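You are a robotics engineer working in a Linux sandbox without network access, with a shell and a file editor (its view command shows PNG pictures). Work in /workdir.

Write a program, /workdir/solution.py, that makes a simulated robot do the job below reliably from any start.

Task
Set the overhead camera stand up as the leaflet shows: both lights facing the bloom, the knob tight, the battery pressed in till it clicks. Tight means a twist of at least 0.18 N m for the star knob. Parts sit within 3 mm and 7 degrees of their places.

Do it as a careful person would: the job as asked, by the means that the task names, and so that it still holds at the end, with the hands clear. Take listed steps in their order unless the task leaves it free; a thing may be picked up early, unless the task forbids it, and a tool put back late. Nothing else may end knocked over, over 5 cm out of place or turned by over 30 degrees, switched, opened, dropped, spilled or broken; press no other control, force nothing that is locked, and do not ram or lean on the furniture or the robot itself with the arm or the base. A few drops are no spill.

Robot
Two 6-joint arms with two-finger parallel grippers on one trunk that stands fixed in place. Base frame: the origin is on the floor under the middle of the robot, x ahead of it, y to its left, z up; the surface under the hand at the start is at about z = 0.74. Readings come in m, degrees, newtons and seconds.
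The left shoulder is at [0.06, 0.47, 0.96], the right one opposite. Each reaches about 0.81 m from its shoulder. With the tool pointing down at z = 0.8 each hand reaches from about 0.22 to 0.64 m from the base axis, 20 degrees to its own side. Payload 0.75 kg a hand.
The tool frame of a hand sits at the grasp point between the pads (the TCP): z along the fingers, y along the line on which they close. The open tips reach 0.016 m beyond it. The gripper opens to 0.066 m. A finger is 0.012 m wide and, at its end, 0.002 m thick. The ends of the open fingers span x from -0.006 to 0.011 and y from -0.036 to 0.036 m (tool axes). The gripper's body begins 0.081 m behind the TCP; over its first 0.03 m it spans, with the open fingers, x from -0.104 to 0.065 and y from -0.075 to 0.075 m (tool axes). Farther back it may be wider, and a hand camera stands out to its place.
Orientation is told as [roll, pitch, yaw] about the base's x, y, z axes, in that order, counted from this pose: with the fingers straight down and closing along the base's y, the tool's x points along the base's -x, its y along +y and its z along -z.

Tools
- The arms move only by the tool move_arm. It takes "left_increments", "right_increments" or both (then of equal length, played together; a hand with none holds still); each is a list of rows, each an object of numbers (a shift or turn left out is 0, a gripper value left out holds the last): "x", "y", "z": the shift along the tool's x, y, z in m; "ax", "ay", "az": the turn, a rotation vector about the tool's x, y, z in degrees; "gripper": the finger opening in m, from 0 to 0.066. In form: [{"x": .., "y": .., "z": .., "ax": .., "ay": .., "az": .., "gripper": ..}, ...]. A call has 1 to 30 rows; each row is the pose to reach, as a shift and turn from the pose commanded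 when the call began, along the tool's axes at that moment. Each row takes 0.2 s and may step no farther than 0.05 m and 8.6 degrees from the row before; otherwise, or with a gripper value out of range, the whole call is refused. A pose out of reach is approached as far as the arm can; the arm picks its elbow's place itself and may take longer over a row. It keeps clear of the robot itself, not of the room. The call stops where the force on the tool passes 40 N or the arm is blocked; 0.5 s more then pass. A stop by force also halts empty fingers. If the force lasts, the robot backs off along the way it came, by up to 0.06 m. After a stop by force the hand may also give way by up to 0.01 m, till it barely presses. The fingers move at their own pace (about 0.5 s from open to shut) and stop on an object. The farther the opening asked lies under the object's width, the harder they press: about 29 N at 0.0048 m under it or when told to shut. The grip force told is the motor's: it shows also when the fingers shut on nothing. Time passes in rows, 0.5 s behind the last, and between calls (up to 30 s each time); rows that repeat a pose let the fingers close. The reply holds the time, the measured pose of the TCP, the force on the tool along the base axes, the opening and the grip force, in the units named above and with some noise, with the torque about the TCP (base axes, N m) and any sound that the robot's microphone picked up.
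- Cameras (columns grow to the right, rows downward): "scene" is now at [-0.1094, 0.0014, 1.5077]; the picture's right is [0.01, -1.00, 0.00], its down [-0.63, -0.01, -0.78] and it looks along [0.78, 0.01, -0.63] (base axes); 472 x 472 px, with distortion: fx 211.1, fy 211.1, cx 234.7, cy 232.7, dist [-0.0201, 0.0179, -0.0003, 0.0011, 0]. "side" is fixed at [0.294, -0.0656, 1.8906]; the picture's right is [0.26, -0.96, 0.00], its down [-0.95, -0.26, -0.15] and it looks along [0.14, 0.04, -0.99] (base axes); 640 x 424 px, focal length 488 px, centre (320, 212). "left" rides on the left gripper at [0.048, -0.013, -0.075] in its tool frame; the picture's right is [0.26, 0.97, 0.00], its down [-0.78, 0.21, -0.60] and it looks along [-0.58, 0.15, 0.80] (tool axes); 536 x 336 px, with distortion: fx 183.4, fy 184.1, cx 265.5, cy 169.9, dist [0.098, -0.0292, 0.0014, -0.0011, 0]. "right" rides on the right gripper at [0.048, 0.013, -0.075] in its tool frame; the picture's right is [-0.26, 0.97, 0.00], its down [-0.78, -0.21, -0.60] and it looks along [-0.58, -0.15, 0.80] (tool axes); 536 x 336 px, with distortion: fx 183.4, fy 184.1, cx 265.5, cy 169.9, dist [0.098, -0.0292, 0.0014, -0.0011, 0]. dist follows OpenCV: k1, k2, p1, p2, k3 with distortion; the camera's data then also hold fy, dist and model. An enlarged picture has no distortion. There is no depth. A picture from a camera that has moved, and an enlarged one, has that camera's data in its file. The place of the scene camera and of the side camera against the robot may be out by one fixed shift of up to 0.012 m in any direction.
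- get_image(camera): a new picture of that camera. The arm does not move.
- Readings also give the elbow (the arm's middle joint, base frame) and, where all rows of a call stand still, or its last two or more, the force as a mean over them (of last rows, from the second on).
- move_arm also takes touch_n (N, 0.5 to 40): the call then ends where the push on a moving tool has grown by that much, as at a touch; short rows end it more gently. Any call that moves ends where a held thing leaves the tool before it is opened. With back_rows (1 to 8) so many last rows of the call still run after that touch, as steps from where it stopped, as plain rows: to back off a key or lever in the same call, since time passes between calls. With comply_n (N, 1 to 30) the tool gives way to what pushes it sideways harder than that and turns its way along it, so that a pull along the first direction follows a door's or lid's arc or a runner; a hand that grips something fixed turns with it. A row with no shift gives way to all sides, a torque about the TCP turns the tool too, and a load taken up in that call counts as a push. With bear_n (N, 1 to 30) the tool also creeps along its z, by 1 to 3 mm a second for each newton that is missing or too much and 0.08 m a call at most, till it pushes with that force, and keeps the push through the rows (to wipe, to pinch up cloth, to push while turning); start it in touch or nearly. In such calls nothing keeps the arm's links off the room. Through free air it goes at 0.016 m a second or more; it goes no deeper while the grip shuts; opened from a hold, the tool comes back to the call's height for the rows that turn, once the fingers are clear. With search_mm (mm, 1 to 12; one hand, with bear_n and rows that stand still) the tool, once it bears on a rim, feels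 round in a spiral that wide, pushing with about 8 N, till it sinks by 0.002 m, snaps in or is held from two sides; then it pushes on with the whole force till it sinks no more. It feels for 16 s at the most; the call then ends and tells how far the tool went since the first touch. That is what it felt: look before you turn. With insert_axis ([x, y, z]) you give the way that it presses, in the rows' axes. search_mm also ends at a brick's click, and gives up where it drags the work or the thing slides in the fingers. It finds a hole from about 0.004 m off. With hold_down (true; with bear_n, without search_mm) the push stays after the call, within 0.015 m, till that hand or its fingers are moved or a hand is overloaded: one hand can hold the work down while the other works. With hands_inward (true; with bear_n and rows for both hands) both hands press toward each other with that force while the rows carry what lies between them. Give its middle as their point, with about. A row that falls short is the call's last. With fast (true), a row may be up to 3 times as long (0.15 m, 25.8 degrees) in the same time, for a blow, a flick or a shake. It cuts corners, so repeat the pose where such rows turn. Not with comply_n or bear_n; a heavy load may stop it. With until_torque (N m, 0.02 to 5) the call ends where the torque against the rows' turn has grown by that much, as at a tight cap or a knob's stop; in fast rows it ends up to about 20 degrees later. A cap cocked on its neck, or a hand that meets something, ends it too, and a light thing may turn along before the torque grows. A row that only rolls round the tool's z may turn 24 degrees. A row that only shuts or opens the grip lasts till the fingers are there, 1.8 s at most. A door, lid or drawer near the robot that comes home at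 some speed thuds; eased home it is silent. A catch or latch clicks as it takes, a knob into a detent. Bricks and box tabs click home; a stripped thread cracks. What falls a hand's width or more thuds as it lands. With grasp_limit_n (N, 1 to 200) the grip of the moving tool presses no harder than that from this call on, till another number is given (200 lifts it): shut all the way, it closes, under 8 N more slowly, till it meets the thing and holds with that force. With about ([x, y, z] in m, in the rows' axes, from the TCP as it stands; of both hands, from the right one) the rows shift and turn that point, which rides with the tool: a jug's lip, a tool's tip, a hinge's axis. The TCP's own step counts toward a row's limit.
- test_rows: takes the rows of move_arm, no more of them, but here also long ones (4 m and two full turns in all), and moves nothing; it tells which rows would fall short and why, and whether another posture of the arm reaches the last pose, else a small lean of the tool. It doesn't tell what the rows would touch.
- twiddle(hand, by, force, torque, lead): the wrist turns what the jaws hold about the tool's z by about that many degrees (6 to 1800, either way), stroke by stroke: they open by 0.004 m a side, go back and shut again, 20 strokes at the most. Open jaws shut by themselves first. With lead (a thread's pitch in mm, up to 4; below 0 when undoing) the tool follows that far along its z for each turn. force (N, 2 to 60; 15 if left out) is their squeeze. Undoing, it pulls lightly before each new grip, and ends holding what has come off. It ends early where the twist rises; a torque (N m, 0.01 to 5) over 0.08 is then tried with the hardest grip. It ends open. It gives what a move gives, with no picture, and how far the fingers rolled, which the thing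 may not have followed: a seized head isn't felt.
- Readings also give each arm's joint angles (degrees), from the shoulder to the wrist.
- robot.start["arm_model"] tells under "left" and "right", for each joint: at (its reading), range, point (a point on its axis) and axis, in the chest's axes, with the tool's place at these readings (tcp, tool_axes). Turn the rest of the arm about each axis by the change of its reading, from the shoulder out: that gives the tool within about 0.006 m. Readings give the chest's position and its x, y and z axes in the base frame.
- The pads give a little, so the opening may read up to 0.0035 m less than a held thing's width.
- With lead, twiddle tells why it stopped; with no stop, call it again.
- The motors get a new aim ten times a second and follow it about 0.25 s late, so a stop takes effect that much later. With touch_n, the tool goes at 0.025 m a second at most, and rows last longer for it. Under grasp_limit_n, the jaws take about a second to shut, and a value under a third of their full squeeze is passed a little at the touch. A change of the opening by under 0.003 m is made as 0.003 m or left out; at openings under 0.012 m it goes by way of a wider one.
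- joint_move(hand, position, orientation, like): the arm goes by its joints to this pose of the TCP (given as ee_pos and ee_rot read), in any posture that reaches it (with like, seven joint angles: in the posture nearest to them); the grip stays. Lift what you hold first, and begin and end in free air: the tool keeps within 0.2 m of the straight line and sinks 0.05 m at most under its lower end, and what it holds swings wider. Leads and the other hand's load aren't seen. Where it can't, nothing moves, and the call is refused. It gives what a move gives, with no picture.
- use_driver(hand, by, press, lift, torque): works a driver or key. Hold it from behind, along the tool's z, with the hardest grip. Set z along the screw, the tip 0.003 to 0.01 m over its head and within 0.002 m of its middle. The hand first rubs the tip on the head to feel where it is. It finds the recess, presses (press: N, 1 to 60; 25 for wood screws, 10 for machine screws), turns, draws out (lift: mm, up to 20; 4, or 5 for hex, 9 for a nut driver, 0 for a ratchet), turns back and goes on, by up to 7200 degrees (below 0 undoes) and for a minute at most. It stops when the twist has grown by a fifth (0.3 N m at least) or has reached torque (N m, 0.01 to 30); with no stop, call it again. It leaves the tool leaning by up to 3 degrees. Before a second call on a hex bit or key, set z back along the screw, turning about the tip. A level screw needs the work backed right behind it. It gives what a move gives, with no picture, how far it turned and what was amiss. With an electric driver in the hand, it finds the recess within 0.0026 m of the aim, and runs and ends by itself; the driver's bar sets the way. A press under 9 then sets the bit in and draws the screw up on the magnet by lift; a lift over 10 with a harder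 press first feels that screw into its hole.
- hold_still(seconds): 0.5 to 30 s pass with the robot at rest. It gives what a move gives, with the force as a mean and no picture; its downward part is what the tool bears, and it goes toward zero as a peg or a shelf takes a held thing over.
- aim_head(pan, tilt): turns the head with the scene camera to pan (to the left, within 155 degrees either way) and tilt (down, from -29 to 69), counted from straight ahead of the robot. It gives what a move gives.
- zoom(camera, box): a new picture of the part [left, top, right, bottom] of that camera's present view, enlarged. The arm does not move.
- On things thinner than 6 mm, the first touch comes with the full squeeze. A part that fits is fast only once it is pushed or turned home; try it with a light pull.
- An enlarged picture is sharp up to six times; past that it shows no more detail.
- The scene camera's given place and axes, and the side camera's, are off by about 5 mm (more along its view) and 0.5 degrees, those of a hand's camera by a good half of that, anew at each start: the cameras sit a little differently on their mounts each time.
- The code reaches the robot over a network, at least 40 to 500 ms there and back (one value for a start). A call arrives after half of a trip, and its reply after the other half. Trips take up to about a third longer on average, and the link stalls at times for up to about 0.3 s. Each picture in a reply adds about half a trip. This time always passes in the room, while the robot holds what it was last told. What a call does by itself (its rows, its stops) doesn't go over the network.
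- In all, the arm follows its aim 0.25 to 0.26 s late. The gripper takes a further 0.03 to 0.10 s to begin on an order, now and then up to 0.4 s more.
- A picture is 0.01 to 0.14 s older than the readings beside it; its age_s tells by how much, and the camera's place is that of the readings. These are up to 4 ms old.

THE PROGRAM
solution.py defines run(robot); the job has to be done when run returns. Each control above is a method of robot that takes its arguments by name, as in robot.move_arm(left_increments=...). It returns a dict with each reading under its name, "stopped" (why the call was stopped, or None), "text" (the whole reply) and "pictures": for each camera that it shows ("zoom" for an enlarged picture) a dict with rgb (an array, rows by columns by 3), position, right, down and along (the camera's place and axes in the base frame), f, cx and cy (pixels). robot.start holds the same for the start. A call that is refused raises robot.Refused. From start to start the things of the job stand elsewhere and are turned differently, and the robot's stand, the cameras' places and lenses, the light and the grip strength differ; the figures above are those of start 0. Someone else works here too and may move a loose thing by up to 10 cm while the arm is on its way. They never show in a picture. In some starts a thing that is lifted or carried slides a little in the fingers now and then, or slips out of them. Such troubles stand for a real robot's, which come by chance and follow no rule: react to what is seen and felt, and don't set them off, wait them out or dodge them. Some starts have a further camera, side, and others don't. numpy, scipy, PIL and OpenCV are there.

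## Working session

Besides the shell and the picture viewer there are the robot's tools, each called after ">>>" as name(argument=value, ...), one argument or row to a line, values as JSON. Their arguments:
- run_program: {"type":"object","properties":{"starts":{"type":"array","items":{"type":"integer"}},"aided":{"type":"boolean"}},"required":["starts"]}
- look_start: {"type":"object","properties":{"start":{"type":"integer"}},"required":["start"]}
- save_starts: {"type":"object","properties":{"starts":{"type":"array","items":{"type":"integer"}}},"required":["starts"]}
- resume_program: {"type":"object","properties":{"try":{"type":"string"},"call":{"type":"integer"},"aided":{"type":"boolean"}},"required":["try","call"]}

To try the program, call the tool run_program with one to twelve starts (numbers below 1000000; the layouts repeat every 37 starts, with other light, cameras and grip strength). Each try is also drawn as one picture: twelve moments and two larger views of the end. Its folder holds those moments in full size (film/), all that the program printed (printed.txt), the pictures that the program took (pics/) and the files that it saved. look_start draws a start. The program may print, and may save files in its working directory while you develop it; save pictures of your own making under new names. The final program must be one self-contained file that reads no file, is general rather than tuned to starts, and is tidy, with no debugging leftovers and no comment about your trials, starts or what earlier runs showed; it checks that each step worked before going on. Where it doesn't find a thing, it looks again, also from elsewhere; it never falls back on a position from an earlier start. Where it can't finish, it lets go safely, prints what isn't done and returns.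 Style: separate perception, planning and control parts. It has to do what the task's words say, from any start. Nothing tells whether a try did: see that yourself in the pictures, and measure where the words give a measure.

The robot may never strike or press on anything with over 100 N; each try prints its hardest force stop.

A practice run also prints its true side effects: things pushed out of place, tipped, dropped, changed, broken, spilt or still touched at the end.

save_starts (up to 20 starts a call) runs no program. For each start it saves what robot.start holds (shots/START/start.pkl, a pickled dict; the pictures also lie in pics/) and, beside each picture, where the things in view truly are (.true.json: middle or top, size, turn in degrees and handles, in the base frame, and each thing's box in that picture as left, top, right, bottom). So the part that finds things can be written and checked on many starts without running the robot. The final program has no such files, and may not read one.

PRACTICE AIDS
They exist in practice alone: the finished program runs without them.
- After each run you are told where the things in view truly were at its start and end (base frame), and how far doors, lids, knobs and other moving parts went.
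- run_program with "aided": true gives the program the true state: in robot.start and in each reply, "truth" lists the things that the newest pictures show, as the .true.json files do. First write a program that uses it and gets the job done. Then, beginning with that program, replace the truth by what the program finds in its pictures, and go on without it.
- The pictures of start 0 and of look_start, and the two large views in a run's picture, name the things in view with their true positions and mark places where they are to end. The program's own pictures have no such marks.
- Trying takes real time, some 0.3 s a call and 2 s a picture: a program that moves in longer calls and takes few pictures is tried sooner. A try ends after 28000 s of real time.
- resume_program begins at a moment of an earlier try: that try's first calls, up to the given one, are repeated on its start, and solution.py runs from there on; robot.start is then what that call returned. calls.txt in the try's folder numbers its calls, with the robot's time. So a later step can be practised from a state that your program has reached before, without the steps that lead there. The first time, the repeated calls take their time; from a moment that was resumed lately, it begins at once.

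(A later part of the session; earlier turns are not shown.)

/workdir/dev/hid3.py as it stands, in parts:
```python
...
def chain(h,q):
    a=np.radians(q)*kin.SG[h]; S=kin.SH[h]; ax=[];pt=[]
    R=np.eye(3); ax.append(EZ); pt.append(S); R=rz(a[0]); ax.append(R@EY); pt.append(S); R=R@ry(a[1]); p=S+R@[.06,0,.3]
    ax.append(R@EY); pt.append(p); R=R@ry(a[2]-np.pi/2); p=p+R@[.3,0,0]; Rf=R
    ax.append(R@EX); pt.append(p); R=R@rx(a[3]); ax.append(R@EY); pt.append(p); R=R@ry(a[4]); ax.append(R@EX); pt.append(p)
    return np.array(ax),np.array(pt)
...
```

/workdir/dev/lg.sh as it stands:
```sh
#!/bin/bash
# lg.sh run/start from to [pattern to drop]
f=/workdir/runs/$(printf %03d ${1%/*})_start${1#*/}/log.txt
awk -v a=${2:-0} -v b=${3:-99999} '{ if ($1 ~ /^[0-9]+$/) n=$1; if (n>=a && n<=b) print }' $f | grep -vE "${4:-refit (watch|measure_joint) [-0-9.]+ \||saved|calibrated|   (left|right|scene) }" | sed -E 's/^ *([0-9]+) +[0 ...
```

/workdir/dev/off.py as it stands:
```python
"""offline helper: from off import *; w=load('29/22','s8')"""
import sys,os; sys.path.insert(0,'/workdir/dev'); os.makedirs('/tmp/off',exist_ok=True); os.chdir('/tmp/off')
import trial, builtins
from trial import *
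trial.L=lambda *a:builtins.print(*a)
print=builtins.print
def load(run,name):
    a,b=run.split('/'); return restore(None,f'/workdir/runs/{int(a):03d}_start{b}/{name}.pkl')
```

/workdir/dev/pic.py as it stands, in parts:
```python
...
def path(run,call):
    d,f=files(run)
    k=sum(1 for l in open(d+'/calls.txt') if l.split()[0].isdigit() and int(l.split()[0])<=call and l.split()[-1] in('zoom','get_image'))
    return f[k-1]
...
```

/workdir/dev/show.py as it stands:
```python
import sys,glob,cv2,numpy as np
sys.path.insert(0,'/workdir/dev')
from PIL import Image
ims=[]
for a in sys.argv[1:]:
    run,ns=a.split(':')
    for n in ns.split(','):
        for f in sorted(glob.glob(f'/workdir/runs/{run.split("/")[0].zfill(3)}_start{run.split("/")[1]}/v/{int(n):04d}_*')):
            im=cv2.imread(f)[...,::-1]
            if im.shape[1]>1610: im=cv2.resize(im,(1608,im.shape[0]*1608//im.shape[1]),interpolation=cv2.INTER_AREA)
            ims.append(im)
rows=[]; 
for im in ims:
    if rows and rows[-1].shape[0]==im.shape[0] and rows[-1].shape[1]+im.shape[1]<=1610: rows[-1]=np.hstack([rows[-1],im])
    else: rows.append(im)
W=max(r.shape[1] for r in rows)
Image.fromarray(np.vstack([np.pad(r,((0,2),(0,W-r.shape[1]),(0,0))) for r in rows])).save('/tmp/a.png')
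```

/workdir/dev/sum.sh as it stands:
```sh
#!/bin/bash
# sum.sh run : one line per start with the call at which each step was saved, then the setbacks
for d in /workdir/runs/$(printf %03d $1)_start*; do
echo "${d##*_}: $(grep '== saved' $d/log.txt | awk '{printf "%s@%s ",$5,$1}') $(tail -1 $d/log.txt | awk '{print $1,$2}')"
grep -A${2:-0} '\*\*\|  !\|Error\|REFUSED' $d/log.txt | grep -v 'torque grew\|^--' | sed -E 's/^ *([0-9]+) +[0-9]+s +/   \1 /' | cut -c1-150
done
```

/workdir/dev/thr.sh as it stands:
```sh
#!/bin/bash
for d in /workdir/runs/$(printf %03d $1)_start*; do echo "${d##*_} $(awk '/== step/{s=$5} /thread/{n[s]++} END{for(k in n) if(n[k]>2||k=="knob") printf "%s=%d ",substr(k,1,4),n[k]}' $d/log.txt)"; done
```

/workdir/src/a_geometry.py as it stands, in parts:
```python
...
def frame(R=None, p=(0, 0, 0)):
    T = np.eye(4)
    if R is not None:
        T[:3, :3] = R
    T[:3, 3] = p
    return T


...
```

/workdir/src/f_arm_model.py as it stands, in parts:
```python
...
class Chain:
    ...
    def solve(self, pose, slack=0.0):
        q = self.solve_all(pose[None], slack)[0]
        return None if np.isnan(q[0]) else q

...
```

>>> run_program(
  starts=[222,223,224,225,226,227,228,229],
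  aided=true,
)

```text
start 222: the program ran to its end; ended at 1592 s after 935 calls; force stops 0; side effects: none; picture: runs/047_start222/film.png
truly, at the start (base frame, m): camera stand base middle [0.498, 0.038, 0.762], turned 106.0 degrees; turntable plinth middle [0.392, 0.296, 0.768], turned -98.0 degrees; sample bloom middle [0.404, 0.381, 0.769], turned -98.0 degrees; mini panel light middle [0.574, -0.222, 0.791], turned -87.0 degrees; mini panel light middle [0.549, -0.379, 0.766], turned 138.0 degrees; square column middle [0.575, 0.307, 0.845], turned -98.0 degrees; boom arm middle [0.45, 0.462, 0.772], turned 97.0 degrees; counterweight middle [0.476, 0.26, 0.768], turned 136.0 degrees; cube camera middle [0.456, -0.436, 0.763], turned 34.0 degrees; microphone middle [0.368, -0.435, 0.75], turned 82.0 degrees; star knob middle [0.482, 0.365, 0.771], turned -98.0 degrees; camera battery middle [0.508, -0.209, 0.765], turned -107.0 degrees; camera gear board middle [0.507, -0.285, 0.753], turned -87.0 degrees; camera stand leaflet middle [0.843, -0.248, 0.873], turned -92.0 degrees; blue linen napkin middle [0.677, -0.56, 0.76], its own corners [[0.664, -0.562, 0.741], [0.605, -0.616, 0.741], [0.694, -0.592, 0.787], [0.793, -0.537, 0.741]], 16% lying open
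truly, at the end (base frame, m): camera stand base middle [0.392, 0.001, 0.762], turned -13.0 degrees; turntable plinth middle [0.383, -0.037, 0.76], turned -64.0 degrees; sample bloom middle [0.383, -0.038, 0.781], turned -68.0 degrees; mini panel light middle [0.475, -0.06, 0.799], turned 166.0 degrees; mini panel light middle [0.29, -0.016, 0.799], turned -14.0 degrees; square column middle [0.406, 0.063, 0.837], turned -13.0 degrees; boom arm middle [0.399, 0.035, 0.914], turned -15.0 degrees; counterweight middle [0.42, 0.116, 0.923], turned 113.0 degrees; cube camera middle [0.38, -0.04, 0.919], turned 165.0 degrees; microphone middle [0.392, 0.011, 0.93], turned 89.0 degrees; star knob middle [0.406, 0.062, 0.926], turned -63.0 degrees; camera battery middle [0.38, -0.04, 0.942], turned 165.0 degrees

start 223: the program ran to its end; ended at 1981 s after 1141 calls; force stops 0; side effects: none; picture: runs/047_start223/film.png
truly, at the start (base frame, m): camera stand base middle [0.565, 0.109, 0.762], turned -138.0 degrees; turntable plinth middle [0.401, 0.351, 0.768], turned -84.0 degrees; sample bloom middle [0.392, 0.436, 0.769], turned -84.0 degrees; mini panel light middle [0.372, -0.155, 0.755], turned -176.0 degrees; mini panel light middle [0.499, -0.403, 0.748], turned 50.0 degrees; square column middle [0.576, 0.404, 0.845], turned -84.0 degrees; boom arm middle [0.436, 0.584, 0.768], turned 159.0 degrees; counterweight middle [0.535, 0.339, 0.768], turned -89.0 degrees; cube camera middle [0.481, -0.146, 0.767], turned -85.0 degrees; microphone middle [0.393, -0.386, 0.75], turned -74.0 degrees; star knob middle [0.499, 0.403, 0.771], turned -121.0 degrees; camera battery middle [0.355, -0.421, 0.747], turned 7.0 degrees; camera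 gear board middle [0.549, -0.197, 0.753], turned -86.0 degrees
truly, at the end (base frame, m): camera stand base middle [0.395, 0.005, 0.762], turned -8.0 degrees; turntable plinth middle [0.39, -0.035, 0.76], turned 165.0 degrees; sample bloom middle [0.389, -0.035, 0.781], turned -11.0 degrees; mini panel light middle [0.296, -0.022, 0.799], turned -8.0 degrees; mini panel light middle [0.484, -0.047, 0.799], turned 172.0 degrees; square column middle [0.404, 0.068, 0.837], turned -8.0 degrees; boom arm middle [0.4, 0.04, 0.914], turned -8.0 degrees; counterweight middle [0.411, 0.122, 0.923], turned -118.0 degrees; cube camera middle [0.39, -0.037, 0.919], turned -8.0 degrees; microphone middle [0.396, 0.015, 0.93], turned 71.0 degrees; star knob middle [0.404, 0.066, 0.926], turned -58.0 degrees; camera battery middle [0.39, -0.037, 0.942], turned 171.0 degrees

start 224: the program ran to its end; ended at 1865 s after 940 calls; force stops 0; side effects: none; picture: runs/047_start224/film.png
truly, at the start (base frame, m): camera stand base middle [0.484, 0.099, 0.762], turned 172.0 degrees; turntable plinth middle [0.303, 0.358, 0.768], turned -89.0 degrees; sample bloom middle [0.302, 0.443, 0.769], turned -89.0 degrees; mini panel light middle [0.368, -0.44, 0.748], turned -42.0 degrees; mini panel light middle [0.475, -0.31, 0.791], turned -90.0 degrees; square column middle [0.483, 0.395, 0.845], turned -89.0 degrees; boom arm middle [0.399, 0.514, 0.772], turned -89.0 degrees; counterweight middle [0.37, 0.324, 0.768], turned -166.0 degrees; cube camera middle [0.34, -0.195, 0.767], turned -90.0 degrees; microphone middle [0.409, -0.42, 0.751], turned 33.0 degrees; star knob middle [0.466, 0.333, 0.771], turned 149.0 degrees; camera battery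 middle [0.298, -0.169, 0.765], turned -109.0 degrees; camera gear board middle [0.405, -0.25, 0.753], turned -90.0 degrees; stand parts board middle [0.402, 0.434, 0.764], turned -89.0 degrees
truly, at the end (base frame, m): camera stand base middle [0.361, 0.024, 0.762], turned -17.0 degrees; turntable plinth middle [0.349, -0.013, 0.76], turned -30.0 degrees; sample bloom middle [0.348, -0.013, 0.781], turned -56.0 degrees; mini panel light middle [0.258, 0.014, 0.799], turned -18.0 degrees; mini panel light middle [0.44, -0.042, 0.799], turned 163.0 degrees; square column middle [0.38, 0.085, 0.837], turned 73.0 degrees; boom arm middle [0.371, 0.058, 0.914], turned -18.0 degrees; counterweight middle [0.396, 0.138, 0.923], turned -167.0 degrees; cube camera middle [0.346, -0.016, 0.919], turned -18.0 degrees; microphone middle [0.363, 0.035, 0.93], turned 33.0 degrees; star knob middle [0.379, 0.084, 0.926], turned -130.0 degrees; camera battery middle [0.346, -0.017, 0.942], turned 162.0 degrees; stand parts board middle [0.402, 0.434, 0.764], turned -89.0 degrees

start 225: the program ran to its end; ended at 1543 s after 859 calls; force stops 0; side effects: none; picture: runs/047_start225/film.png
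truly, at the start (base frame, m): camera stand base middle [0.459, 0.069, 0.762], turned 28.0 degrees; turntable plinth middle [0.353, 0.366, 0.768], turned -94.0 degrees; sample bloom middle [0.358, 0.451, 0.769], turned -94.0 degrees; mini panel light middle [0.552, -0.18, 0.791], turned -100.0 degrees; mini panel light middle [0.478, -0.355, 0.766], turned 85.0 degrees; square column middle [0.534, 0.389, 0.845], turned -94.0 degrees; boom arm middle [0.46, 0.514, 0.772], turned -94.0 degrees; counterweight middle [0.457, 0.446, 0.768], turned -35.0 degrees; cube camera middle [0.317, -0.383, 0.763], turned 38.0 degrees; microphone middle [0.388, -0.412, 0.75], turned -52.0 degrees; star knob middle [0.538, 0.324, 0.771], turned 169.0 degrees; camera battery middle [0.325, -0.144, 0.754], turned 127.0 degrees; camera gear board middle [0.472, -0.227, 0.753], turned -100.0 degrees; stand parts board middle [0.457, 0.434, 0.764], turned -94.0 degrees
truly, at the end (base frame, m): camera stand base middle [0.367, -0.002, 0.762], turned -15.0 degrees; turntable plinth middle [0.357, -0.041, 0.76], turned 2.0 degrees; sample bloom middle [0.358, -0.041, 0.781], turned -36.0 degrees; mini panel light middle [0.449, -0.065, 0.799], turned 165.0 degrees; mini panel light middle [0.265, -0.016, 0.799], turned -15.0 degrees; square column middle [0.383, 0.06, 0.837], turned -104.0 degrees; boom arm middle [0.375, 0.032, 0.914], turned -15.0 degrees; counterweight middle [0.397, 0.113, 0.923], turned -80.0 degrees; cube camera middle [0.356, -0.043, 0.919], turned -15.0 degrees; microphone middle [0.369, 0.009, 0.93], turned 88.0 degrees; star knob middle [0.383, 0.058, 0.926], turned -151.0 degrees; camera battery middle [0.355, -0.044, 0.942], turned -14.0 degrees

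start 226: the program ran to its end; ended at 1567 s after 856 calls; force stops 0; side effects: none; picture: runs/047_start226/film.png
truly, at the start (base frame, m): camera stand base middle [0.529, -0.015, 0.762], turned -86.0 degrees; turntable plinth middle [0.361, 0.267, 0.768], turned -87.0 degrees; sample bloom middle [0.357, 0.352, 0.769], turned -87.0 degrees; mini panel light middle [0.531, -0.245, 0.791], turned -84.0 degrees; mini panel light middle [0.543, -0.364, 0.791], turned -84.0 degrees; square column middle [0.539, 0.311, 0.845], turned -87.0 degrees; boom arm middle [0.451, 0.427, 0.772], turned -87.0 degrees; counterweight middle [0.426, 0.289, 0.768], turned 16.0 degrees; cube camera middle [0.41, -0.483, 0.763], turned -88.0 degrees; microphone middle [0.551, -0.494, 0.75], turned 46.0 degrees; star knob middle [0.676, 0.247, 0.753], turned 167.0 degrees; camera battery middle [0.454, -0.421, 0.765], turned 31.0 degrees; camera gear board middle [0.468, -0.312, 0.753], turned -84.0 degrees; stand parts board middle [0.457, 0.347, 0.764], turned -87.0 degrees; camera stand leaflet middle [0.772, -0.32, 0.873], turned -95.0 degrees
truly, at the end (base frame, m): camera stand base middle [0.374, -0.013, 0.762], turned -10.0 degrees; turntable plinth middle [0.367, -0.052, 0.76], turned 164.0 degrees; sample bloom middle [0.367, -0.052, 0.781], turned 5.0 degrees; mini panel light middle [0.274, -0.036, 0.799], turned -10.0 degrees; mini panel light middle [0.461, -0.069, 0.799], turned 169.0 degrees; square column middle [0.385, 0.049, 0.837], turned -10.0 degrees; boom arm middle [0.38, 0.021, 0.914], turned -11.0 degrees; counterweight middle [0.395, 0.104, 0.923], turned 8.0 degrees; cube camera middle [0.366, -0.055, 0.919], turned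 -11.0 degrees; microphone middle [0.375, -0.004, 0.93], turned 78.0 degrees; star knob middle [0.385, 0.048, 0.926], turned 119.0 degrees; camera battery middle [0.366, -0.055, 0.942], turned 169.0 degrees

start 227: the program ran to its end; ended at 2436 s after 1246 calls; force stops 0; side effects: none; picture: runs/047_start227/film.png
truly, at the start (base frame, m): camera stand base middle [0.444, -0.032, 0.762], turned -22.0 degrees; turntable plinth middle [0.355, 0.215, 0.768], turned -90.0 degrees; sample bloom middle [0.355, 0.3, 0.769], turned -90.0 degrees; mini panel light middle [0.377, -0.466, 0.748], turned 20.0 degrees; mini panel light middle [0.429, -0.553, 0.748], turned 40.0 degrees; square column middle [0.535, 0.25, 0.845], turned -90.0 degrees; boom arm middle [0.452, 0.37, 0.772], turned -90.0 degrees; counterweight middle [0.422, 0.27, 0.768], turned 141.0 degrees; cube camera middle [0.505, -0.482, 0.763], turned -81.0 degrees; microphone middle [0.562, -0.486, 0.75], turned 122.0 degrees; star knob middle [0.413, 0.439, 0.753], turned -9.0 degrees; camera battery middle [0.326, -0.337, 0.765], turned 158.0 degrees; camera gear board middle [0.425, -0.314, 0.753], turned -94.0 degrees; stand parts board middle [0.455, 0.29, 0.764], turned -90.0 degrees
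truly, at the end (base frame, m): camera stand base middle [0.359, -0.019, 0.762], turned -1.0 degrees; turntable plinth middle [0.358, -0.06, 0.76], turned -56.0 degrees; sample bloom middle [0.358, -0.06, 0.781], turned -21.0 degrees; mini panel light middle [0.453, -0.061, 0.799], turned 178.0 degrees; mini panel light middle [0.263, -0.057, 0.799], turned -2.0 degrees; square column middle [0.36, 0.044, 0.837], turned -1.0 degrees; boom arm middle [0.36, 0.015, 0.914], turned -2.0 degrees; counterweight middle [0.362, 0.099, 0.923], turned 157.0 degrees; cube camera middle [0.358, -0.061, 0.919], turned -2.0 degrees; microphone middle [0.359, -0.01, 0.93], turned 64.0 degrees; star knob middle [0.36, 0.043, 0.926], turned 70.0 degrees; camera battery middle [0.358, -0.062, 0.942], turned 178.0 degrees

start 228: the program ran to its end; ended at 2322 s after 1335 calls; force stops 0; side effects: none; picture: runs/047_start228/film.png
truly, at the start (base frame, m): camera stand base middle [0.554, 0.052, 0.762], turned 102.0 degrees; turntable plinth middle [0.364, 0.359, 0.768], turned -85.0 degrees; sample bloom middle [0.356, 0.444, 0.769], turned -85.0 degrees; mini panel light middle [0.609, -0.381, 0.748], turned 174.0 degrees; mini panel light middle [0.335, -0.164, 0.766], turned 110.0 degrees; square column middle [0.54, 0.41, 0.845], turned -85.0 degrees; boom arm middle [0.374, 0.573, 0.768], turned 119.0 degrees; counterweight middle [0.632, 0.344, 0.757], turned -91.0 degrees; cube camera middle [0.306, -0.29, 0.763], turned 16.0 degrees; microphone middle [0.43, -0.376, 0.75], turned 82.0 degrees; star knob middle [0.493, 0.344, 0.771], turned 64.0 degrees; camera battery middle [0.304, -0.356, 0.747], turned 125.0 degrees; camera gear board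 middle [0.467, -0.225, 0.753], turned -88.0 degrees; stand parts board middle [0.457, 0.443, 0.764], turned -85.0 degrees
truly, at the end (base frame, m): camera stand base middle [0.364, -0.013, 0.762], turned -3.0 degrees; turntable plinth middle [0.362, -0.052, 0.76], turned 94.0 degrees; sample bloom middle [0.362, -0.052, 0.781], turned -17.0 degrees; mini panel light middle [0.457, -0.057, 0.799], turned 177.0 degrees; mini panel light middle [0.267, -0.048, 0.799], turned -3.0 degrees; square column middle [0.367, 0.051, 0.837], turned -93.0 degrees; boom arm middle [0.366, 0.022, 0.914], turned -3.0 degrees; counterweight middle [0.37, 0.106, 0.923], turned 21.0 degrees; cube camera middle [0.362, -0.055, 0.919], turned -3.0 degrees; microphone middle [0.364, -0.003, 0.93], turned 86.0 degrees; star knob middle [0.367, 0.049, 0.926], turned -9.0 degrees; camera battery middle [0.362, -0.055, 0.942], turned -4.0 degrees

start 229: the program ran to its end; ended at 1761 s after 910 calls; force stops 0; side effects: none; picture: runs/047_start229/film.png
truly, at the start (base frame, m): camera stand base middle [0.452, 0.024, 0.762], turned -83.0 degrees; turntable plinth middle [0.363, 0.284, 0.768], turned -85.0 degrees; sample bloom middle [0.356, 0.368, 0.769], turned -85.0 degrees; mini panel light middle [0.379, -0.451, 0.748], turned -5.0 degrees; mini panel light middle [0.503, -0.456, 0.748], turned -35.0 degrees; square column middle [0.54, 0.333, 0.845], turned -85.0 degrees; boom arm middle [0.425, 0.479, 0.772], turned -67.0 degrees; counterweight middle [0.618, 0.305, 0.759], turned -56.0 degrees; cube camera middle [0.437, -0.224, 0.767], turned -79.0 degrees; microphone middle [0.319, -0.373, 0.75], turned 2.0 degrees; star knob middle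 [0.59, 0.393, 0.771], turned -75.0 degrees; camera battery middle [0.496, -0.36, 0.765], turned 109.0 degrees; camera gear board middle [0.511, -0.266, 0.753], turned -79.0 degrees; stand parts board middle [0.457, 0.367, 0.764], turned -85.0 degrees
truly, at the end (base frame, m): camera stand base middle [0.357, -0.015, 0.762], turned 1.0 degrees; turntable plinth middle [0.357, -0.055, 0.76], turned 150.0 degrees; sample bloom middle [0.357, -0.055, 0.781], turned -19.0 degrees; mini panel light middle [0.262, -0.058, 0.799], turned 1.0 degrees; mini panel light middle [0.453, -0.054, 0.799], turned -179.0 degrees; square column middle [0.355, 0.048, 0.837], turned 1.0 degrees; boom arm middle [0.355, 0.019, 0.914], turned 0.0 degrees; counterweight middle [0.355, 0.102, 0.923], turned -147.0 degrees; cube camera middle [0.355, -0.059, 0.919], turned 0.0 degrees; microphone middle [0.355, -0.005, 0.93], turned 118.0 degrees; star knob middle [0.355, 0.047, 0.926], turned -75.0 degrees; camera battery middle [0.355, -0.059, 0.941], turned -179.0 degrees
```

```bash
cd /workdir; dev/sum.sh 47 | grep -v 'heard: snap\|inspect.*True' | cut -c1-190; dev/thr.sh 47
```

```text
start222: base@183 s0@226 s1@286 s2@340 s3@414 s4@462 s5@512 s6@677 s7@739 s8@789 s9@869 s10@917  935 936s
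   684 ** Setback: the counterweight is not where it was.
   935 ** left: []
start223: base@285 s0@329 s1@407 s2@513 s3@629 s4@681 s5@775 s6@929 s7@975 s8@1031 s9@1076 s10@1124  1141 1092s
   1141 ** left: []
start224: base@222 s0@273 s1@335 s2@388 s3@493 s4@541 s5@590 s6@713 s7@760 s8@811 s9@871 s10@922  940 1034s
   95 ** Setback: the base is not where it was.
   940 ** left: []
start225: base@120 s0@171 s1@257 s2@307 s3@355 s4@400 s5@465 s6@616 s7@658 s8@702 s9@773 s10@841  859 886s
   859 ** left: []
start226: base@152 s0@212 s1@273 s2@325 s3@380 s4@430 s5@484 s6@647 s7@693 s8@743 s9@787 s10@837  856 893s
   856 ** left: []
start227: base@131 s0@274 s1@331 s2@598 s3@676 s4@735 s5@820 s6@998 s7@1041 s8@1094 s9@1174 s10@1220  1246 1295s
   158 ** Setback: the plinth or its place does not show.
   911 ** Setback: the knob is not in its place.
   1246 ** left: []
start228: base@209 s0@289 s1@350 s2@537 s3@672 s4@731 s5@899 s6@1087 s7@1133 s8@1181 s9@1266 s10@1311  1335 1267s
   1335 ** left: []
start229: base@153 s0@197 s1@256 s2@360 s3@407 s4@458 s5@567 s6@701 s7@741 s8@794 s9@839 s10@887  910 957s
   545 ** Setback: the boom is not in its place.
   910 ** left: []
start222 batt=3 knob=4 
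start223 ligh=4 boom=4 knob=4 
start224 knob=1 
start225 bloo=3 knob=3 
start226 knob=1 
start227 batt=3 ligh=11 boom=3 knob=3 
start228 ligh=14 boom=10 plin=4 knob=4 
start229 ligh=3 boom=3 knob=1 
```

```bash
cd /workdir; W=150 dev/lg.sh 47/227 331 600 'refit|saved|rock|find|hold' | sed 's/entry 14 gap//' | head -70
```

```text
331 joint bloom [0.2 -1.2 1.3] [-1.8 -0.8 -0.] entry 13 gap 0.0 [err [0.5 2.1 2.2] tilt 2/0]
331 == step light
343 plan light right cost 22.0 last False w8 tip [1.4 0.0 33.6] tilts 15>15 open 22,22 to [411.5 -214.3 766.] st 530 chk 237 1.8s
352 plan light held right cost 20.6 last False w6 tip [1.5 -0.7 33.] tilts 15>16 open 0,20 to [411.5 -214.3 766.] st 530 chk 198 1.7s
366 plan light right cost 17.3 last False w46 tip [1.3 0.0 66.8] tilts 30>60 open 60,60 to [435.0 -255.0 852.] st 548 chk 246 1.7s
375 plan light held right cost 16.5 last False w45 tip [2.3 0.8 67.6] tilts 29>60 open 0,59 to [435.0 -255.0 852.] st 548 chk 154 1.4s
390 plan light right cost 10.1 last False w46 tip [-1.4 0.0 66.6] tilts 67>22 open 60,60 to [435.0 -208.0 766.] st 548 chk 149 1.1s
399 plan light held right cost 8.6 last False w45 tip [-1.3 -0.7 67.4] tilts 67>23 open 0,59 to [435.0 -208.0 766.] st 548 chk 69 0.5s
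414 plan light right cost 4.4 last True w46 tip [-1.3 0.0 65.2] tilts 30>60 open 60,60 to [454.4 -58.8 753.8] st 2 chk 34 0.2s
424 plan light held right cost 3.7 last True w45 tip [-3.1 -1.0 66.1] tilts 31>59 open 0,59 to [454.4 -58.8 753.8] st 2 chk 2 0.0s
433 joint light [-1.6 -1.7 37.7] [0.0 0.5 0.3]  44.8 [err [-0.3 1.8 1.5] tilt 0/1]
437 joint light [-0.8 -1.0 19.1] [0.1 0.2 0.1]  44.8 [err [-0.5 2.2 1.] tilt 0/0]
442 thread 5 miss 0.5 z 0.1
446 joint light [-2.1 -2.8 14.6] [0.4 -0.2 0.1]  44.8 [err [-0.3 1.7 0.4] tilt 1/0]
452 joint light [-1.9 -1.3 19.7] [-0.2 -0.1 0.3]  44.8 [err [-0.5 2.5 0.5] tilt 0/0]
462 thread 7 miss 0.3 z 0.0
466 joint light [-2.5 -2.3 14.7] [0.2 0.0 -0.]  44.8 [err [0.1 2.1 0.4] tilt 0/0]
476 joint light [-1.9 -0.7 20.7] [0.2 -0.4 -0.2]  44.8 [err [0.2 2.6 -0.8] tilt 1/0]
479 thread 2 miss 0.1 z -0.3
483 joint light [-2.2 -1.5 14.9] [0.1 0.3 0.1]  44.8 [err [0.1 2.4 0.4] tilt 0/1]
489 joint light [-2.0 -0.9 19.8] [-0.0 0.1 -0.1]  44.8 [err [-0.3 2.0 0.4] tilt 0/0]
494 thread 4 miss 1.0 z 0.8
498 joint light [-1.9 -3.0 14.8] [0.4 0.3 0.4]  44.8 [err [-0.1 1.8 0.6] tilt 0/0]
504 joint light [-2.0 -1.9 20.] [0.0 -0.3 -0.1]  44.8 [err [-0.6 2.0 0.8] tilt 1/0]
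511 thread 5 miss 0.3 z 0.5
515 joint light [-2.6 -2.6 14.8] [0.3 0.2 0.2]  44.8 [err [-0.4 2.3 0.6] tilt 0/0]
526 joint light [-2.3 -1.8 22.3] [0.1 -0.3 -0.1]  44.8 [err [-0.4 1.9 -0.9] tilt 1/0]
530 thread 2 miss 1.4 z -1.4
534 thread 3 miss 0.6 z -1.3
538 joint light [-0.4 -2.4 14.6] [0.2 0.4 0.5]  44.8 [err [-0.3 2.5 0.2] tilt 0/0]
544 joint light [-2.2 -1.9 20.8] [0.3 0.1 0.1]  44.8 [err [-0.0 1.8 0.2] tilt 0/0]
549 thread 4 miss 0.5 z 0.2
553 joint light [-2.3 -1.9 14.7] [0.4 0.3 0.2]  44.8 [err [-0.5 1.7 0.4] tilt 0/0]
559 joint light [-2.6 -1.4 20.1] [0.2 -0.4 0.]  44.8 [err [0.0 2.5 0.6] tilt 1/0]
563 thread 2 miss 0.3 z 0.4
567 joint light [-2.8 -3.0 14.7] [0.2 0.3 0.2]  44.8 [err [0.1 2.0 0.3] tilt 0/0]
578 joint light [-2.3 -2.7 22.6] [0.4 -0.3 -0.3]  44.8 [err [-0.0 2.3 -1.4] tilt 1/1]
587 thread 7 miss 0.9 z -4.2
591 joint light [-0.1 0.2 1.5] [0.6 -1.9 0.3]  44.8 [err [0.2 2.2 0.] tilt 2/2]
598 joint light [0.1 -0.3 0.9] [0.1 0.2 0.1]  0.0 [err [-0.0 2.3 0.3] tilt 0/0]
598 == step light
```

```bash
cd /workdir; W=150 dev/lg.sh 47/228 350 540 'refit|saved|rock|find|hold' | sed 's/entry 14 gap//' | head -60
```

```text
350 joint bloom [-0.2 0.4 2.1] [0.8 -1.0 -0.] entry 13 gap 0.0 [err [-0.5 -0.4 3.] tilt 1/0]
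350 == step light
358 plan light right cost 8.4 last False w46 tip [-1.4 0.0 66.4] tilts 15>15 open 60,60 to [516.5 -364.3 748.] st 570 chk 46 0.5s
371 plan light held right cost 7.9 last False w45 tip [-2.1 0.8 63.4] tilts 15>14 open 0,59 to [516.5 -364.3 748.] st 570 chk 25 0.4s
386 plan light right cost 4.5 last True w46 tip [-1.3 0.0 65.2] tilts 30>60 open 60,60 to [458.1 -55.9 754.6] st 2 chk 13 0.1s
399 plan light held right cost 3.7 last True w45 tip [-4.1 -0.8 62.1] tilts 30>60 open 0,59 to [458.1 -55.9 754.6] st 2 chk 2 0.0s
408 joint light [-0.9 -1.4 37.5] [-0.2 0.5 0.1]  45.0 [err [0.2 0.3 1.] tilt 0/1]
412 joint light [1.2 -0.9 14.7] [-0.3 0.2 -0.]  45.0 [err [-0.1 0.1 1.1] tilt 0/1]
422 thread 7 miss 0.4 z 0.6
426 joint light [-0.9 -2.0 14.2] [0.4 0.2 -0.4]  45.0 [err [0.2 -0.5 0.7] tilt 0/1]
432 joint light [-0.4 -1.9 21.] [0.0 -0.5 0.2]  45.0 [err [0.1 -0.2 1.3] tilt 1/0]
439 thread 5 miss 0.1 z 0.6
443 joint light [-0.7 -2.2 14.6] [0.3 0.2 -0.2]  45.0 [err [0.2 -0.0 0.8] tilt 0/0]
454 joint light [-0.4 -3.3 23.6] [0.9 -0.8 0.4]  45.0 [err [0.1 -0.5 0.2] tilt 1/0]
460 thread 5 miss 0.1 z 1.1
464 joint light [-0.3 -1.8 14.8] [-0.1 0.3 -0.4]  45.0 [err [-0.1 -0.2 0.7] tilt 0/0]
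470 joint light [0.8 -1.5 22.] [0.2 -0.0 -0.2]  45.0 [err [0.3 0.4 1.1] tilt 0/0]
476 thread 5 miss 0.1 z 0.9
480 joint light [-0.6 -2.0 14.7] [0.0 -0.5 -0.1]  45.0 [err [0.5 -0.2 0.9] tilt 1/0]
486 joint light [-1.0 -1.3 20.1] [0.0 -0.2 0.1]  45.0 [err [-0.1 0.3 1.2] tilt 0/0]
489 thread 3 miss 0.5 z 0.9
493 joint light [-1.1 -3.1 14.8] [0.2 0.3 -0.1]  45.0 [err [-0.4 -0.1 0.9] tilt 0/1]
503 joint light [0.2 -4.1 22.5] [0.1 -0.1 0.1]  45.0 [err [-0.1 -0.2 -0.5] tilt 0/0]
508 thread 3 miss 0.2 z -0.4
512 joint light [0.2 -2.5 14.6] [0.4 0.0 0.]  45.0 [err [0.1 0.1 0.3] tilt 0/0]
518 joint light [-1.6 -2.9 20.8] [-0.1 -0.4 0.3]  45.0 [err [-0.5 0.0 0.9] tilt 1/1]
526 thread 7 miss 0.2 z -4.6
530 joint light [-0.0 0.4 0.7] [-0.0 -2.1 -0.1]  45.0 [err [0.3 -0.3 1.1] tilt 2/2]
537 joint light [-0.5 -0.4 0.7] [0.1 -0.4 -0.2]  0.0 [err [0.4 0.2 1.] tilt 0/0]
537 == step light
```

```bash
cd /workdir; W=170 dev/lg.sh 47/229 515 567 'saved|rock|find|hold|thread' | head -20; echo; W=150 dev/lg.sh 47/227 835 925 'refit.*measure_joint [-0-9.]+ \||saved|rock|find|hold|watch' | head -24; echo;  W=150 dev/lg.sh 47/228 760 899 'refit|saved|rock|find|hold' | sed 's/entry 11 gap//; s/\[err.*//' | head -44
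```

```text
515 refit measure_joint 0.85 | boom s0.89 n495 d[-0.0 -0.4 -0.1 0.7 0.1 0.] | column s0.87 n224 d[-0.3 0.1 -0.4 -0.1 -0.1 -0.1] [err [-6.2 1.1 0.9] tilt 0/1]
515 joint boom [-0.7 -0.7 14.4] [0.3 -0.3 0.] entry 11 gap 47.4 [err [-6.2 1.1 0.9] tilt 0/1]
527 refit measure_joint 0.83 | boom s0.86 n1014 d[0.1 -0.4 -3.4 0.2 0.2 0.] | column s0.83 n421 d[0.1 -0.1 0.9 -0.0 0.0 -0.3] [err [-6.5 0.2 -2.9] tilt 0/1]
527 joint boom [0.1 3.6 14.] [-0.3 0.2 0.2] entry 11 gap 47.4 [err [-6.5 0.2 -2.9] tilt 0/1]
536 refit measure_joint 0.74 | boom s0.90 n600 d[-0.2 0.2 2.9 -0.1 -0.2 -0.] | column s0.66 n198 d[0.6 -0.4 0.1 -0.4 0.4 -0.1] [err [-7.1 0.8 0.4] tilt 1/1]
536 joint boom [1.3 -1.0 1.7] [2.9 2.2 0.5] entry 11 gap 47.4 [err [-7.1 0.8 0.4] tilt 1/1]
545 refit measure_joint 0.75 | boom s0.91 n632 d[2.9 -1.1 -2.5 5.3 2.5 -0.9] | column s0.70 n200 d[0.3 0.1 -0.4 0.1 0.0 0.] [err [-6.5 1.4 1.9] tilt 5/5]
545 joint boom [1.9 -0.7 3.6] [5.0 2.4 -1.2] entry 11 gap 0.0 [err [-6.5 1.4 1.9] tilt 5/5]
545 ** Setback: the boom is not in its place.
560 survey front 0.246 wall -0.69 base [351.1 -14.3] 1 [] 0s 337MB
560 == step boom
567 refit measure_joint 0.47 | boom s0.88 n1005 d[-1.5 1.8 -0.8 -1.1 -1.4 1.] | column s0.82 n278 d[-0.1 0.3 0.2 -0.0 0.3 -0.] [err [-7.2 0.9 1.1] tilt 5/5]
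567 joint boom [0.1 0.6 2.] [3.9 0.6 -0.2] entry 11 gap 0.0 [err [-7.2 0.9 1.1] tilt 5/5]
567 ** inspect boom True
567 == step knob

836 refit measure_load 0.58 | knob s0.76 n205 d[-0.1 -0.7 -0.9 0.7 -0.5 0.2] [err [-3.1 1.8 0.8] tilt 1/0]
836 plan knob held left cost 3.1 last True w30 tip [-3.4 0.6 15.9] tilts 1>1 open 0,44 to [360.5 45.5 912.2] st 2 chk 2 0.0s
846 joint knob [2.0 -1.9 37.1] [1.0 -1.4 -0.1] entry 13 gap 30.4 [err [-0.4 2.9 2.7] tilt 2/1]
850 joint knob [-0.8 -1.5 19.] [-0.4 -0.1 0.1] entry 13 gap 30.4 [err [-0.5 2.5 1.6] tilt 0/1]
859 thread 7 miss 1.0 z 1.8
863 joint knob [0.3 -3.2 14.] [7.8 -4.5 -0.3] entry 13 gap 30.4 [err [-0.2 2.1 2.8] tilt 9/8]
869 joint knob [-0.4 1.6 18.8] [-0.5 -0.2 0.3] entry 13 gap 30.4 [err [-0.4 2.0 2.1] tilt 0/1]
875 thread 5 miss 0.8 z 1.7
879 joint knob [0.1 -2.1 14.1] [5.2 -3.4 0.1] entry 13 gap 30.4 [err [-0.1 2.2 2.3] tilt 6/6]
890 joint knob [-0.7 1.2 19.2] [-0.8 -0.6 0.4] entry 13 gap 30.4 [err [-0.6 2.0 1.4] tilt 1/1]
895 thread 4 miss 0.7 z 1.3
899 joint knob [0.4 0.0 8.] [0.7 -0.6 0.3] entry 13 gap 30.4 [err [0.4 2.5 3.1] tilt 2/1]
911 refit measure_joint -0.11 FAIL REGAIN | knob s0.30 n496 d[-1.6 1.9 4.0 2.4 -0.1 -0.2] | boom s0.89 n746 d[-0.1 0.0 -0.2 -0.1 0.1 0.] [err [-2.3 -0
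911 joint knob [-7.1 -4.0 -3.] [-11.2 20.9 -24.8] entry 13 gap 0.0 [err [-2.3 -0.4 -9.5] tilt 23/1]
911 ** Setback: the knob is not in its place.

761 joint boom [-1.3 1.6 19.9] [0.1 -0.3 0.1]  47.5 
769 thread 6 miss 0.6 z 1.2
773 joint boom [0.9 0.5 12.8] [1.6 -0.5 -0.2]  47.5 
779 joint boom [-1.2 -0.2 17.9] [0.2 -0.4 -0.2]  47.5 
782 thread 3 miss 1.4 z 2.2
784 thread 1 miss 0.3 z 2.1
788 joint boom [1.2 1.1 12.8] [0.5 -0.6 -0.1]  47.5 
799 joint boom [2.5 1.0 20.] [-0.2 0.1 -0.2]  47.5 
802 thread 1 miss 0.9 z 0.3
806 joint boom [0.4 1.1 12.3] [0.7 0.0 -0.]  47.5 
812 joint boom [2.1 0.3 18.] [0.8 0.2 0.1]  47.5 
816 thread 3 miss 0.5 z 1.0
820 joint boom [1.3 1.1 12.2] [1.5 -0.0 0.2]  47.5 
826 joint boom [1.5 1.2 16.4] [0.3 0.2 -0.3]  47.5 
830 thread 2 miss 1.5 z 1.1
833 thread 2 miss 0.7 z 1.1
837 joint boom [0.9 0.6 12.] [0.5 0.1 0.4]  47.5 
848 joint boom [1.5 0.3 15.5] [0.1 -0.3 -0.2]  47.5 
851 thread 3 miss 0.8 z -1.3
855 joint boom [0.8 0.1 11.6] [1.1 -0.5 0.1]  47.5 
861 joint boom [0.9 1.8 15.7] [0.3 0.2 -0.2]  47.5 
869 thread 7 miss 0.3 z 0.9
873 joint boom [0.8 1.7 12.] [-0.9 -0.2 -0.4]  47.5 
879 joint boom [0.6 0.5 12.4] [0.9 0.3 0.1]  47.5 
886 thread 6 miss 0.3 z -4.3
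890 joint boom [-0.2 -0.4 1.4] [1.2 0.1 0.3]  47.5 
899 joint boom [0.0 0.2 2.1] [4.2 -0.5 -1.]  0.0 
899 == step knob
```

```bash
cd /workdir; awk '$1>=895 && $1<=912' runs/047_start227/moves.txt | cut -c1-170; grep -E "^ *(90[0-9]|91[01]) " runs/047_start227/log.txt | cut -c1-250; python3 dev/show.py 47/227:899,911
```

```text
895 1702.2 move_arm left 6 {} [0.362, 0.0417, 0.9554] [1.0, -2.7, 2.7] [0.2, 0.1, -0.03] 0.0304 27.3
896 1708.7 move_arm left 28 {} [0.3614, 0.0431, 0.947] [-0.3, 0.8, 6.3] [0.05, 0.0, -0.01] 0.0304 27.0
900 1711.6 move_arm left 3 {} [0.3618, 0.0426, 0.9471] [1.5, -0.4, 6.7] [0.2, -0.03, 0.01] 0.0304 27.0
901 1718.1 move_arm left 28 {} [0.3615, 0.0427, 0.9467] [0.7, 0.8, 11.2] [-0.11, -0.03, 0.01] 0.0304 26.8
902 1724.6 move_arm left 28 {} [0.3616, 0.0433, 0.9464] [1.9, -1.4, 13.9] [0.18, 0.16, -0.08] 0.0304 26.8
903 1725.8 move_arm left 2 {} [0.3616, 0.0432, 0.9466] [-2.1, 1.3, -2.9] [-0.07, -0.19, 0.05] 0.0304 26.9
904 1730.2 move_arm left 18 {'bear_n': 5} [0.3616, 0.0397, 0.9345] [1.2, 2.4, 9.1] [0.52, 0.13, 0.01] 0.0304 25.7
905 1731.2 joint_move left 0 {} [0.3624, 0.0401, 0.9346] [0.1, 1.3, 2.2] [-0.01, -0.24, 0.06] 0.03 25.3
906 1732.5 move_arm left 2 {} [0.3624, 0.0404, 0.9347] [-1.6, 2.9, -2.5] [-0.08, -0.2, 0.07] 0.03 25.7
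907 1734.0 move_arm left 3 {} [0.3625, 0.0403, 0.935] [-1.9, 2.7, -2.2] [-0.1, -0.15, 0.05] 0.044 0.2
908 1736.7 move_arm left 9 {} [0.3678, 0.0505, 0.9761] [-0.9, 1.2, -5.5] [-0.21, -0.11, 0.07] 0.044 0.0
912 1743.7 move_arm right 21 {} [0.2496, -0.5319, 1.1534] [5.1, -1.9, 4.8] [0.03, -0.02, -0.01] 0.066 0.0
 911  919s    rock boom [-0.3 -0.6 -0.6  0.3 -0.1 -0. ] 0.0s
 911  919s    refit measure_joint -0.11 FAIL REGAIN | knob s0.30 n496 d[-1.6  1.9  4.   2.4 -0.1 -0.2] | boom s0.89 n746 d[-0.1  0.  -0.2 -0.1  0.1  0. ] [err [-2.3 -0.4 -9.5] tilt 23/1]
 911  919s   joint knob [-7.1 -4.  -3. ] [-11.2  20.9 -24.8] entry 13 gap 0.0 [err [-2.3 -0.4 -9.5] tilt 23/1]
 911  919s ** Setback: the knob is not in its place.
```

View /tmp/a.png

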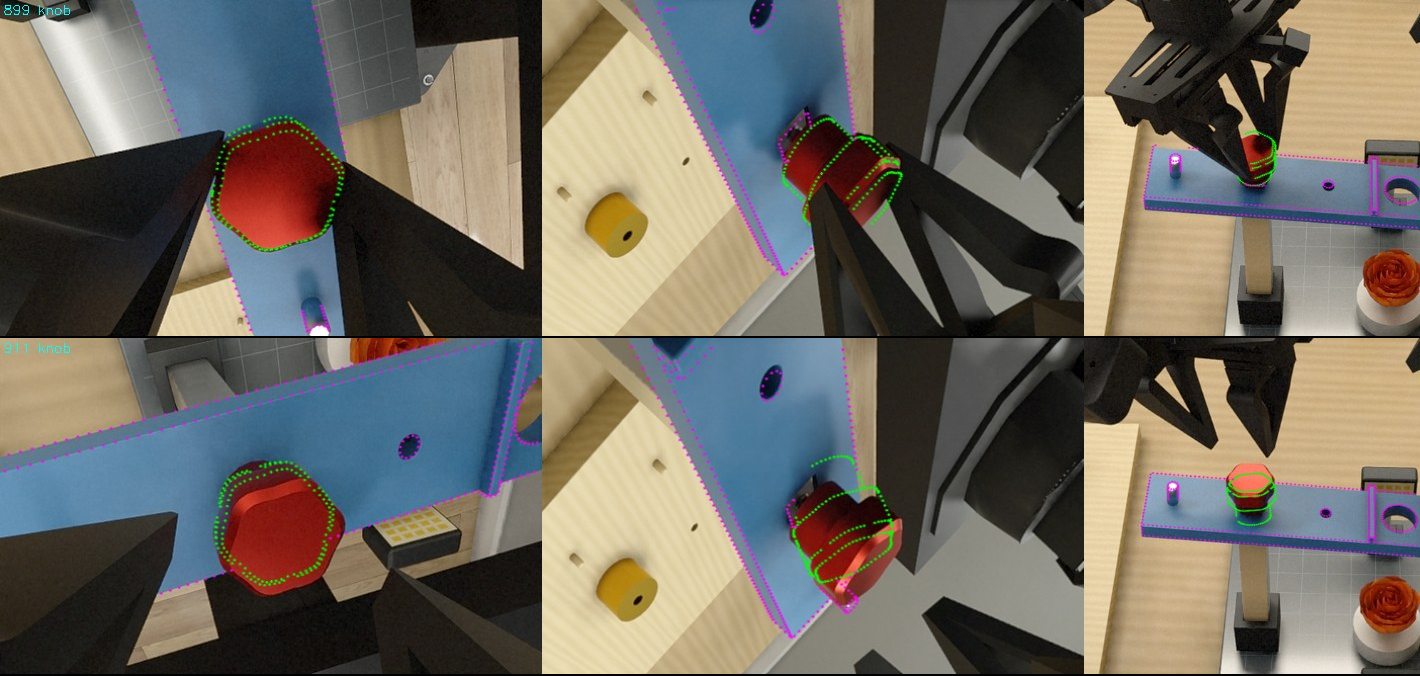

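```bash
cd /workdir; python3 - <<'EOF'
import glob,re,numpy as np
for f in sorted(glob.glob('runs/04[3-7]_*/moves.txt')):
    L=open(f).read().split('\n')
    for i,l in enumerate(L):
        if 'bear_n' in l:
            P=lambda k:np.array(eval(re.findall(r'\[[^\]]*\]',L[k])[0]))
            j=next(k for k in range(i+3,i+7) if ' 9 {}' in L[k] or ' 8 {}' in L[k])
            d=P(j)-P(j-1); print(f[5:17].strip('/'),((P(i)-P(i-1))*1e3).round(1),'tilt %.0f'%np.degrees(np.arccos(d[2]/np.linalg.norm(d))),end=' | ')
EOF
echo; grep -h "" runs/047_start227/calls.txt | sed -n 903,905p; python3 - <<'EOF'
import pickle,sys
sys.path.insert(0,'/workdir/dev')
from off import *
for s in ('s5','s6'):
    w=load('47/227',s); print(w.arms['left'].q/DEG)
w=load('47/227','s5'); a=w.arms['left']; st=w.bench.steps[6]
print(a.chain.solve(frame(DOWNWARD,[0.3616,0.0432,0.9466]))/DEG)
EOF
```

```text
043_start25 [ 3.  -2.1 -1.2] tilt 1 | 043_start27 [-0.4 -0.5 -1.2] tilt 2 | 043_start28 [ 1.5 -1.4 -2.2] tilt 1 | 043_start29 [ 0.9 -1.1 -3.1] tilt 6 | 043_start30 [-0.2 -2.6 -3.7] tilt 3 | 043_start30 [-0.4 -3.4 -2.4] tilt 3 | 043_start31 [ 1.6 -0.8 -3.4] tilt 3 | 043_start32 [ 1.1 -0.5 -2.2] tilt 1 | 043_start33 [ 0.6 -1.2 -2.3] tilt 3 | 044_start18 [ 0.8 -1.5 -1.9] tilt 3 | 044_start25 [ 0.5 -1.5 -1.8] tilt 3 | 044_start27 [-1.3 -2.1 -2. ] tilt 5 | 044_start30 [ 1.  -1.6 -2.7] tilt 3 | 044_start32 [-1.2 -2.6 -0.6] tilt 8 | 044_start34 [ 2.  -2.  -2.1] tilt 1 | 044_start36 [ 2.7 -0.2 -4.8] tilt 7 | 045_start113 [ 0.6 -1.4 -0.8] tilt 1 | 045_start114 [ 1.5 -0.3 -1.9] tilt 2 | 045_start115 [ 0.4 -0.6 -1.7] tilt 1 | 045_start116 [ 1.2 -2.2 -1.5] tilt 3 | 045_start119 [ 3.1 -1.6 -1.7] tilt 2 | 045_start120 [ 0.1 -1.1 -1.6] tilt 5 | 045_start146 [ 0.  -0.5 -2.4] tilt 3 | 047_start222 [-0.6 -1.9 -1.3]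 tilt 0 | 047_start223 [ 1.4  0.2 -1.8] tilt 1 | 047_start224 [ 1.3 -3.9 -2.5] tilt 7 | 047_start225 [ 3.3 -2.5 -4.7] tilt 2 | 047_start226 [ 0.6 -1.4 -1.7] tilt 3 | 047_start227 [  0.   -3.5 -12.1] tilt 16 | 047_start228 [ 2.5 -1.7 -8.3] tilt 10 | 047_start229 [ 4.1 -2.  -1.8] tilt 2 | 
903 1725.8 s move_arm
904 1730.2 s move_arm
905 1731.2 s joint_move
[ -55.5   31.3   63.1    0.8   80.5 -142.9]
[-55.9  36.2  50.1   2.6  93.4 -45.9]
[-55.8  36.7  56.9   2.   86.1 -54. ]
```

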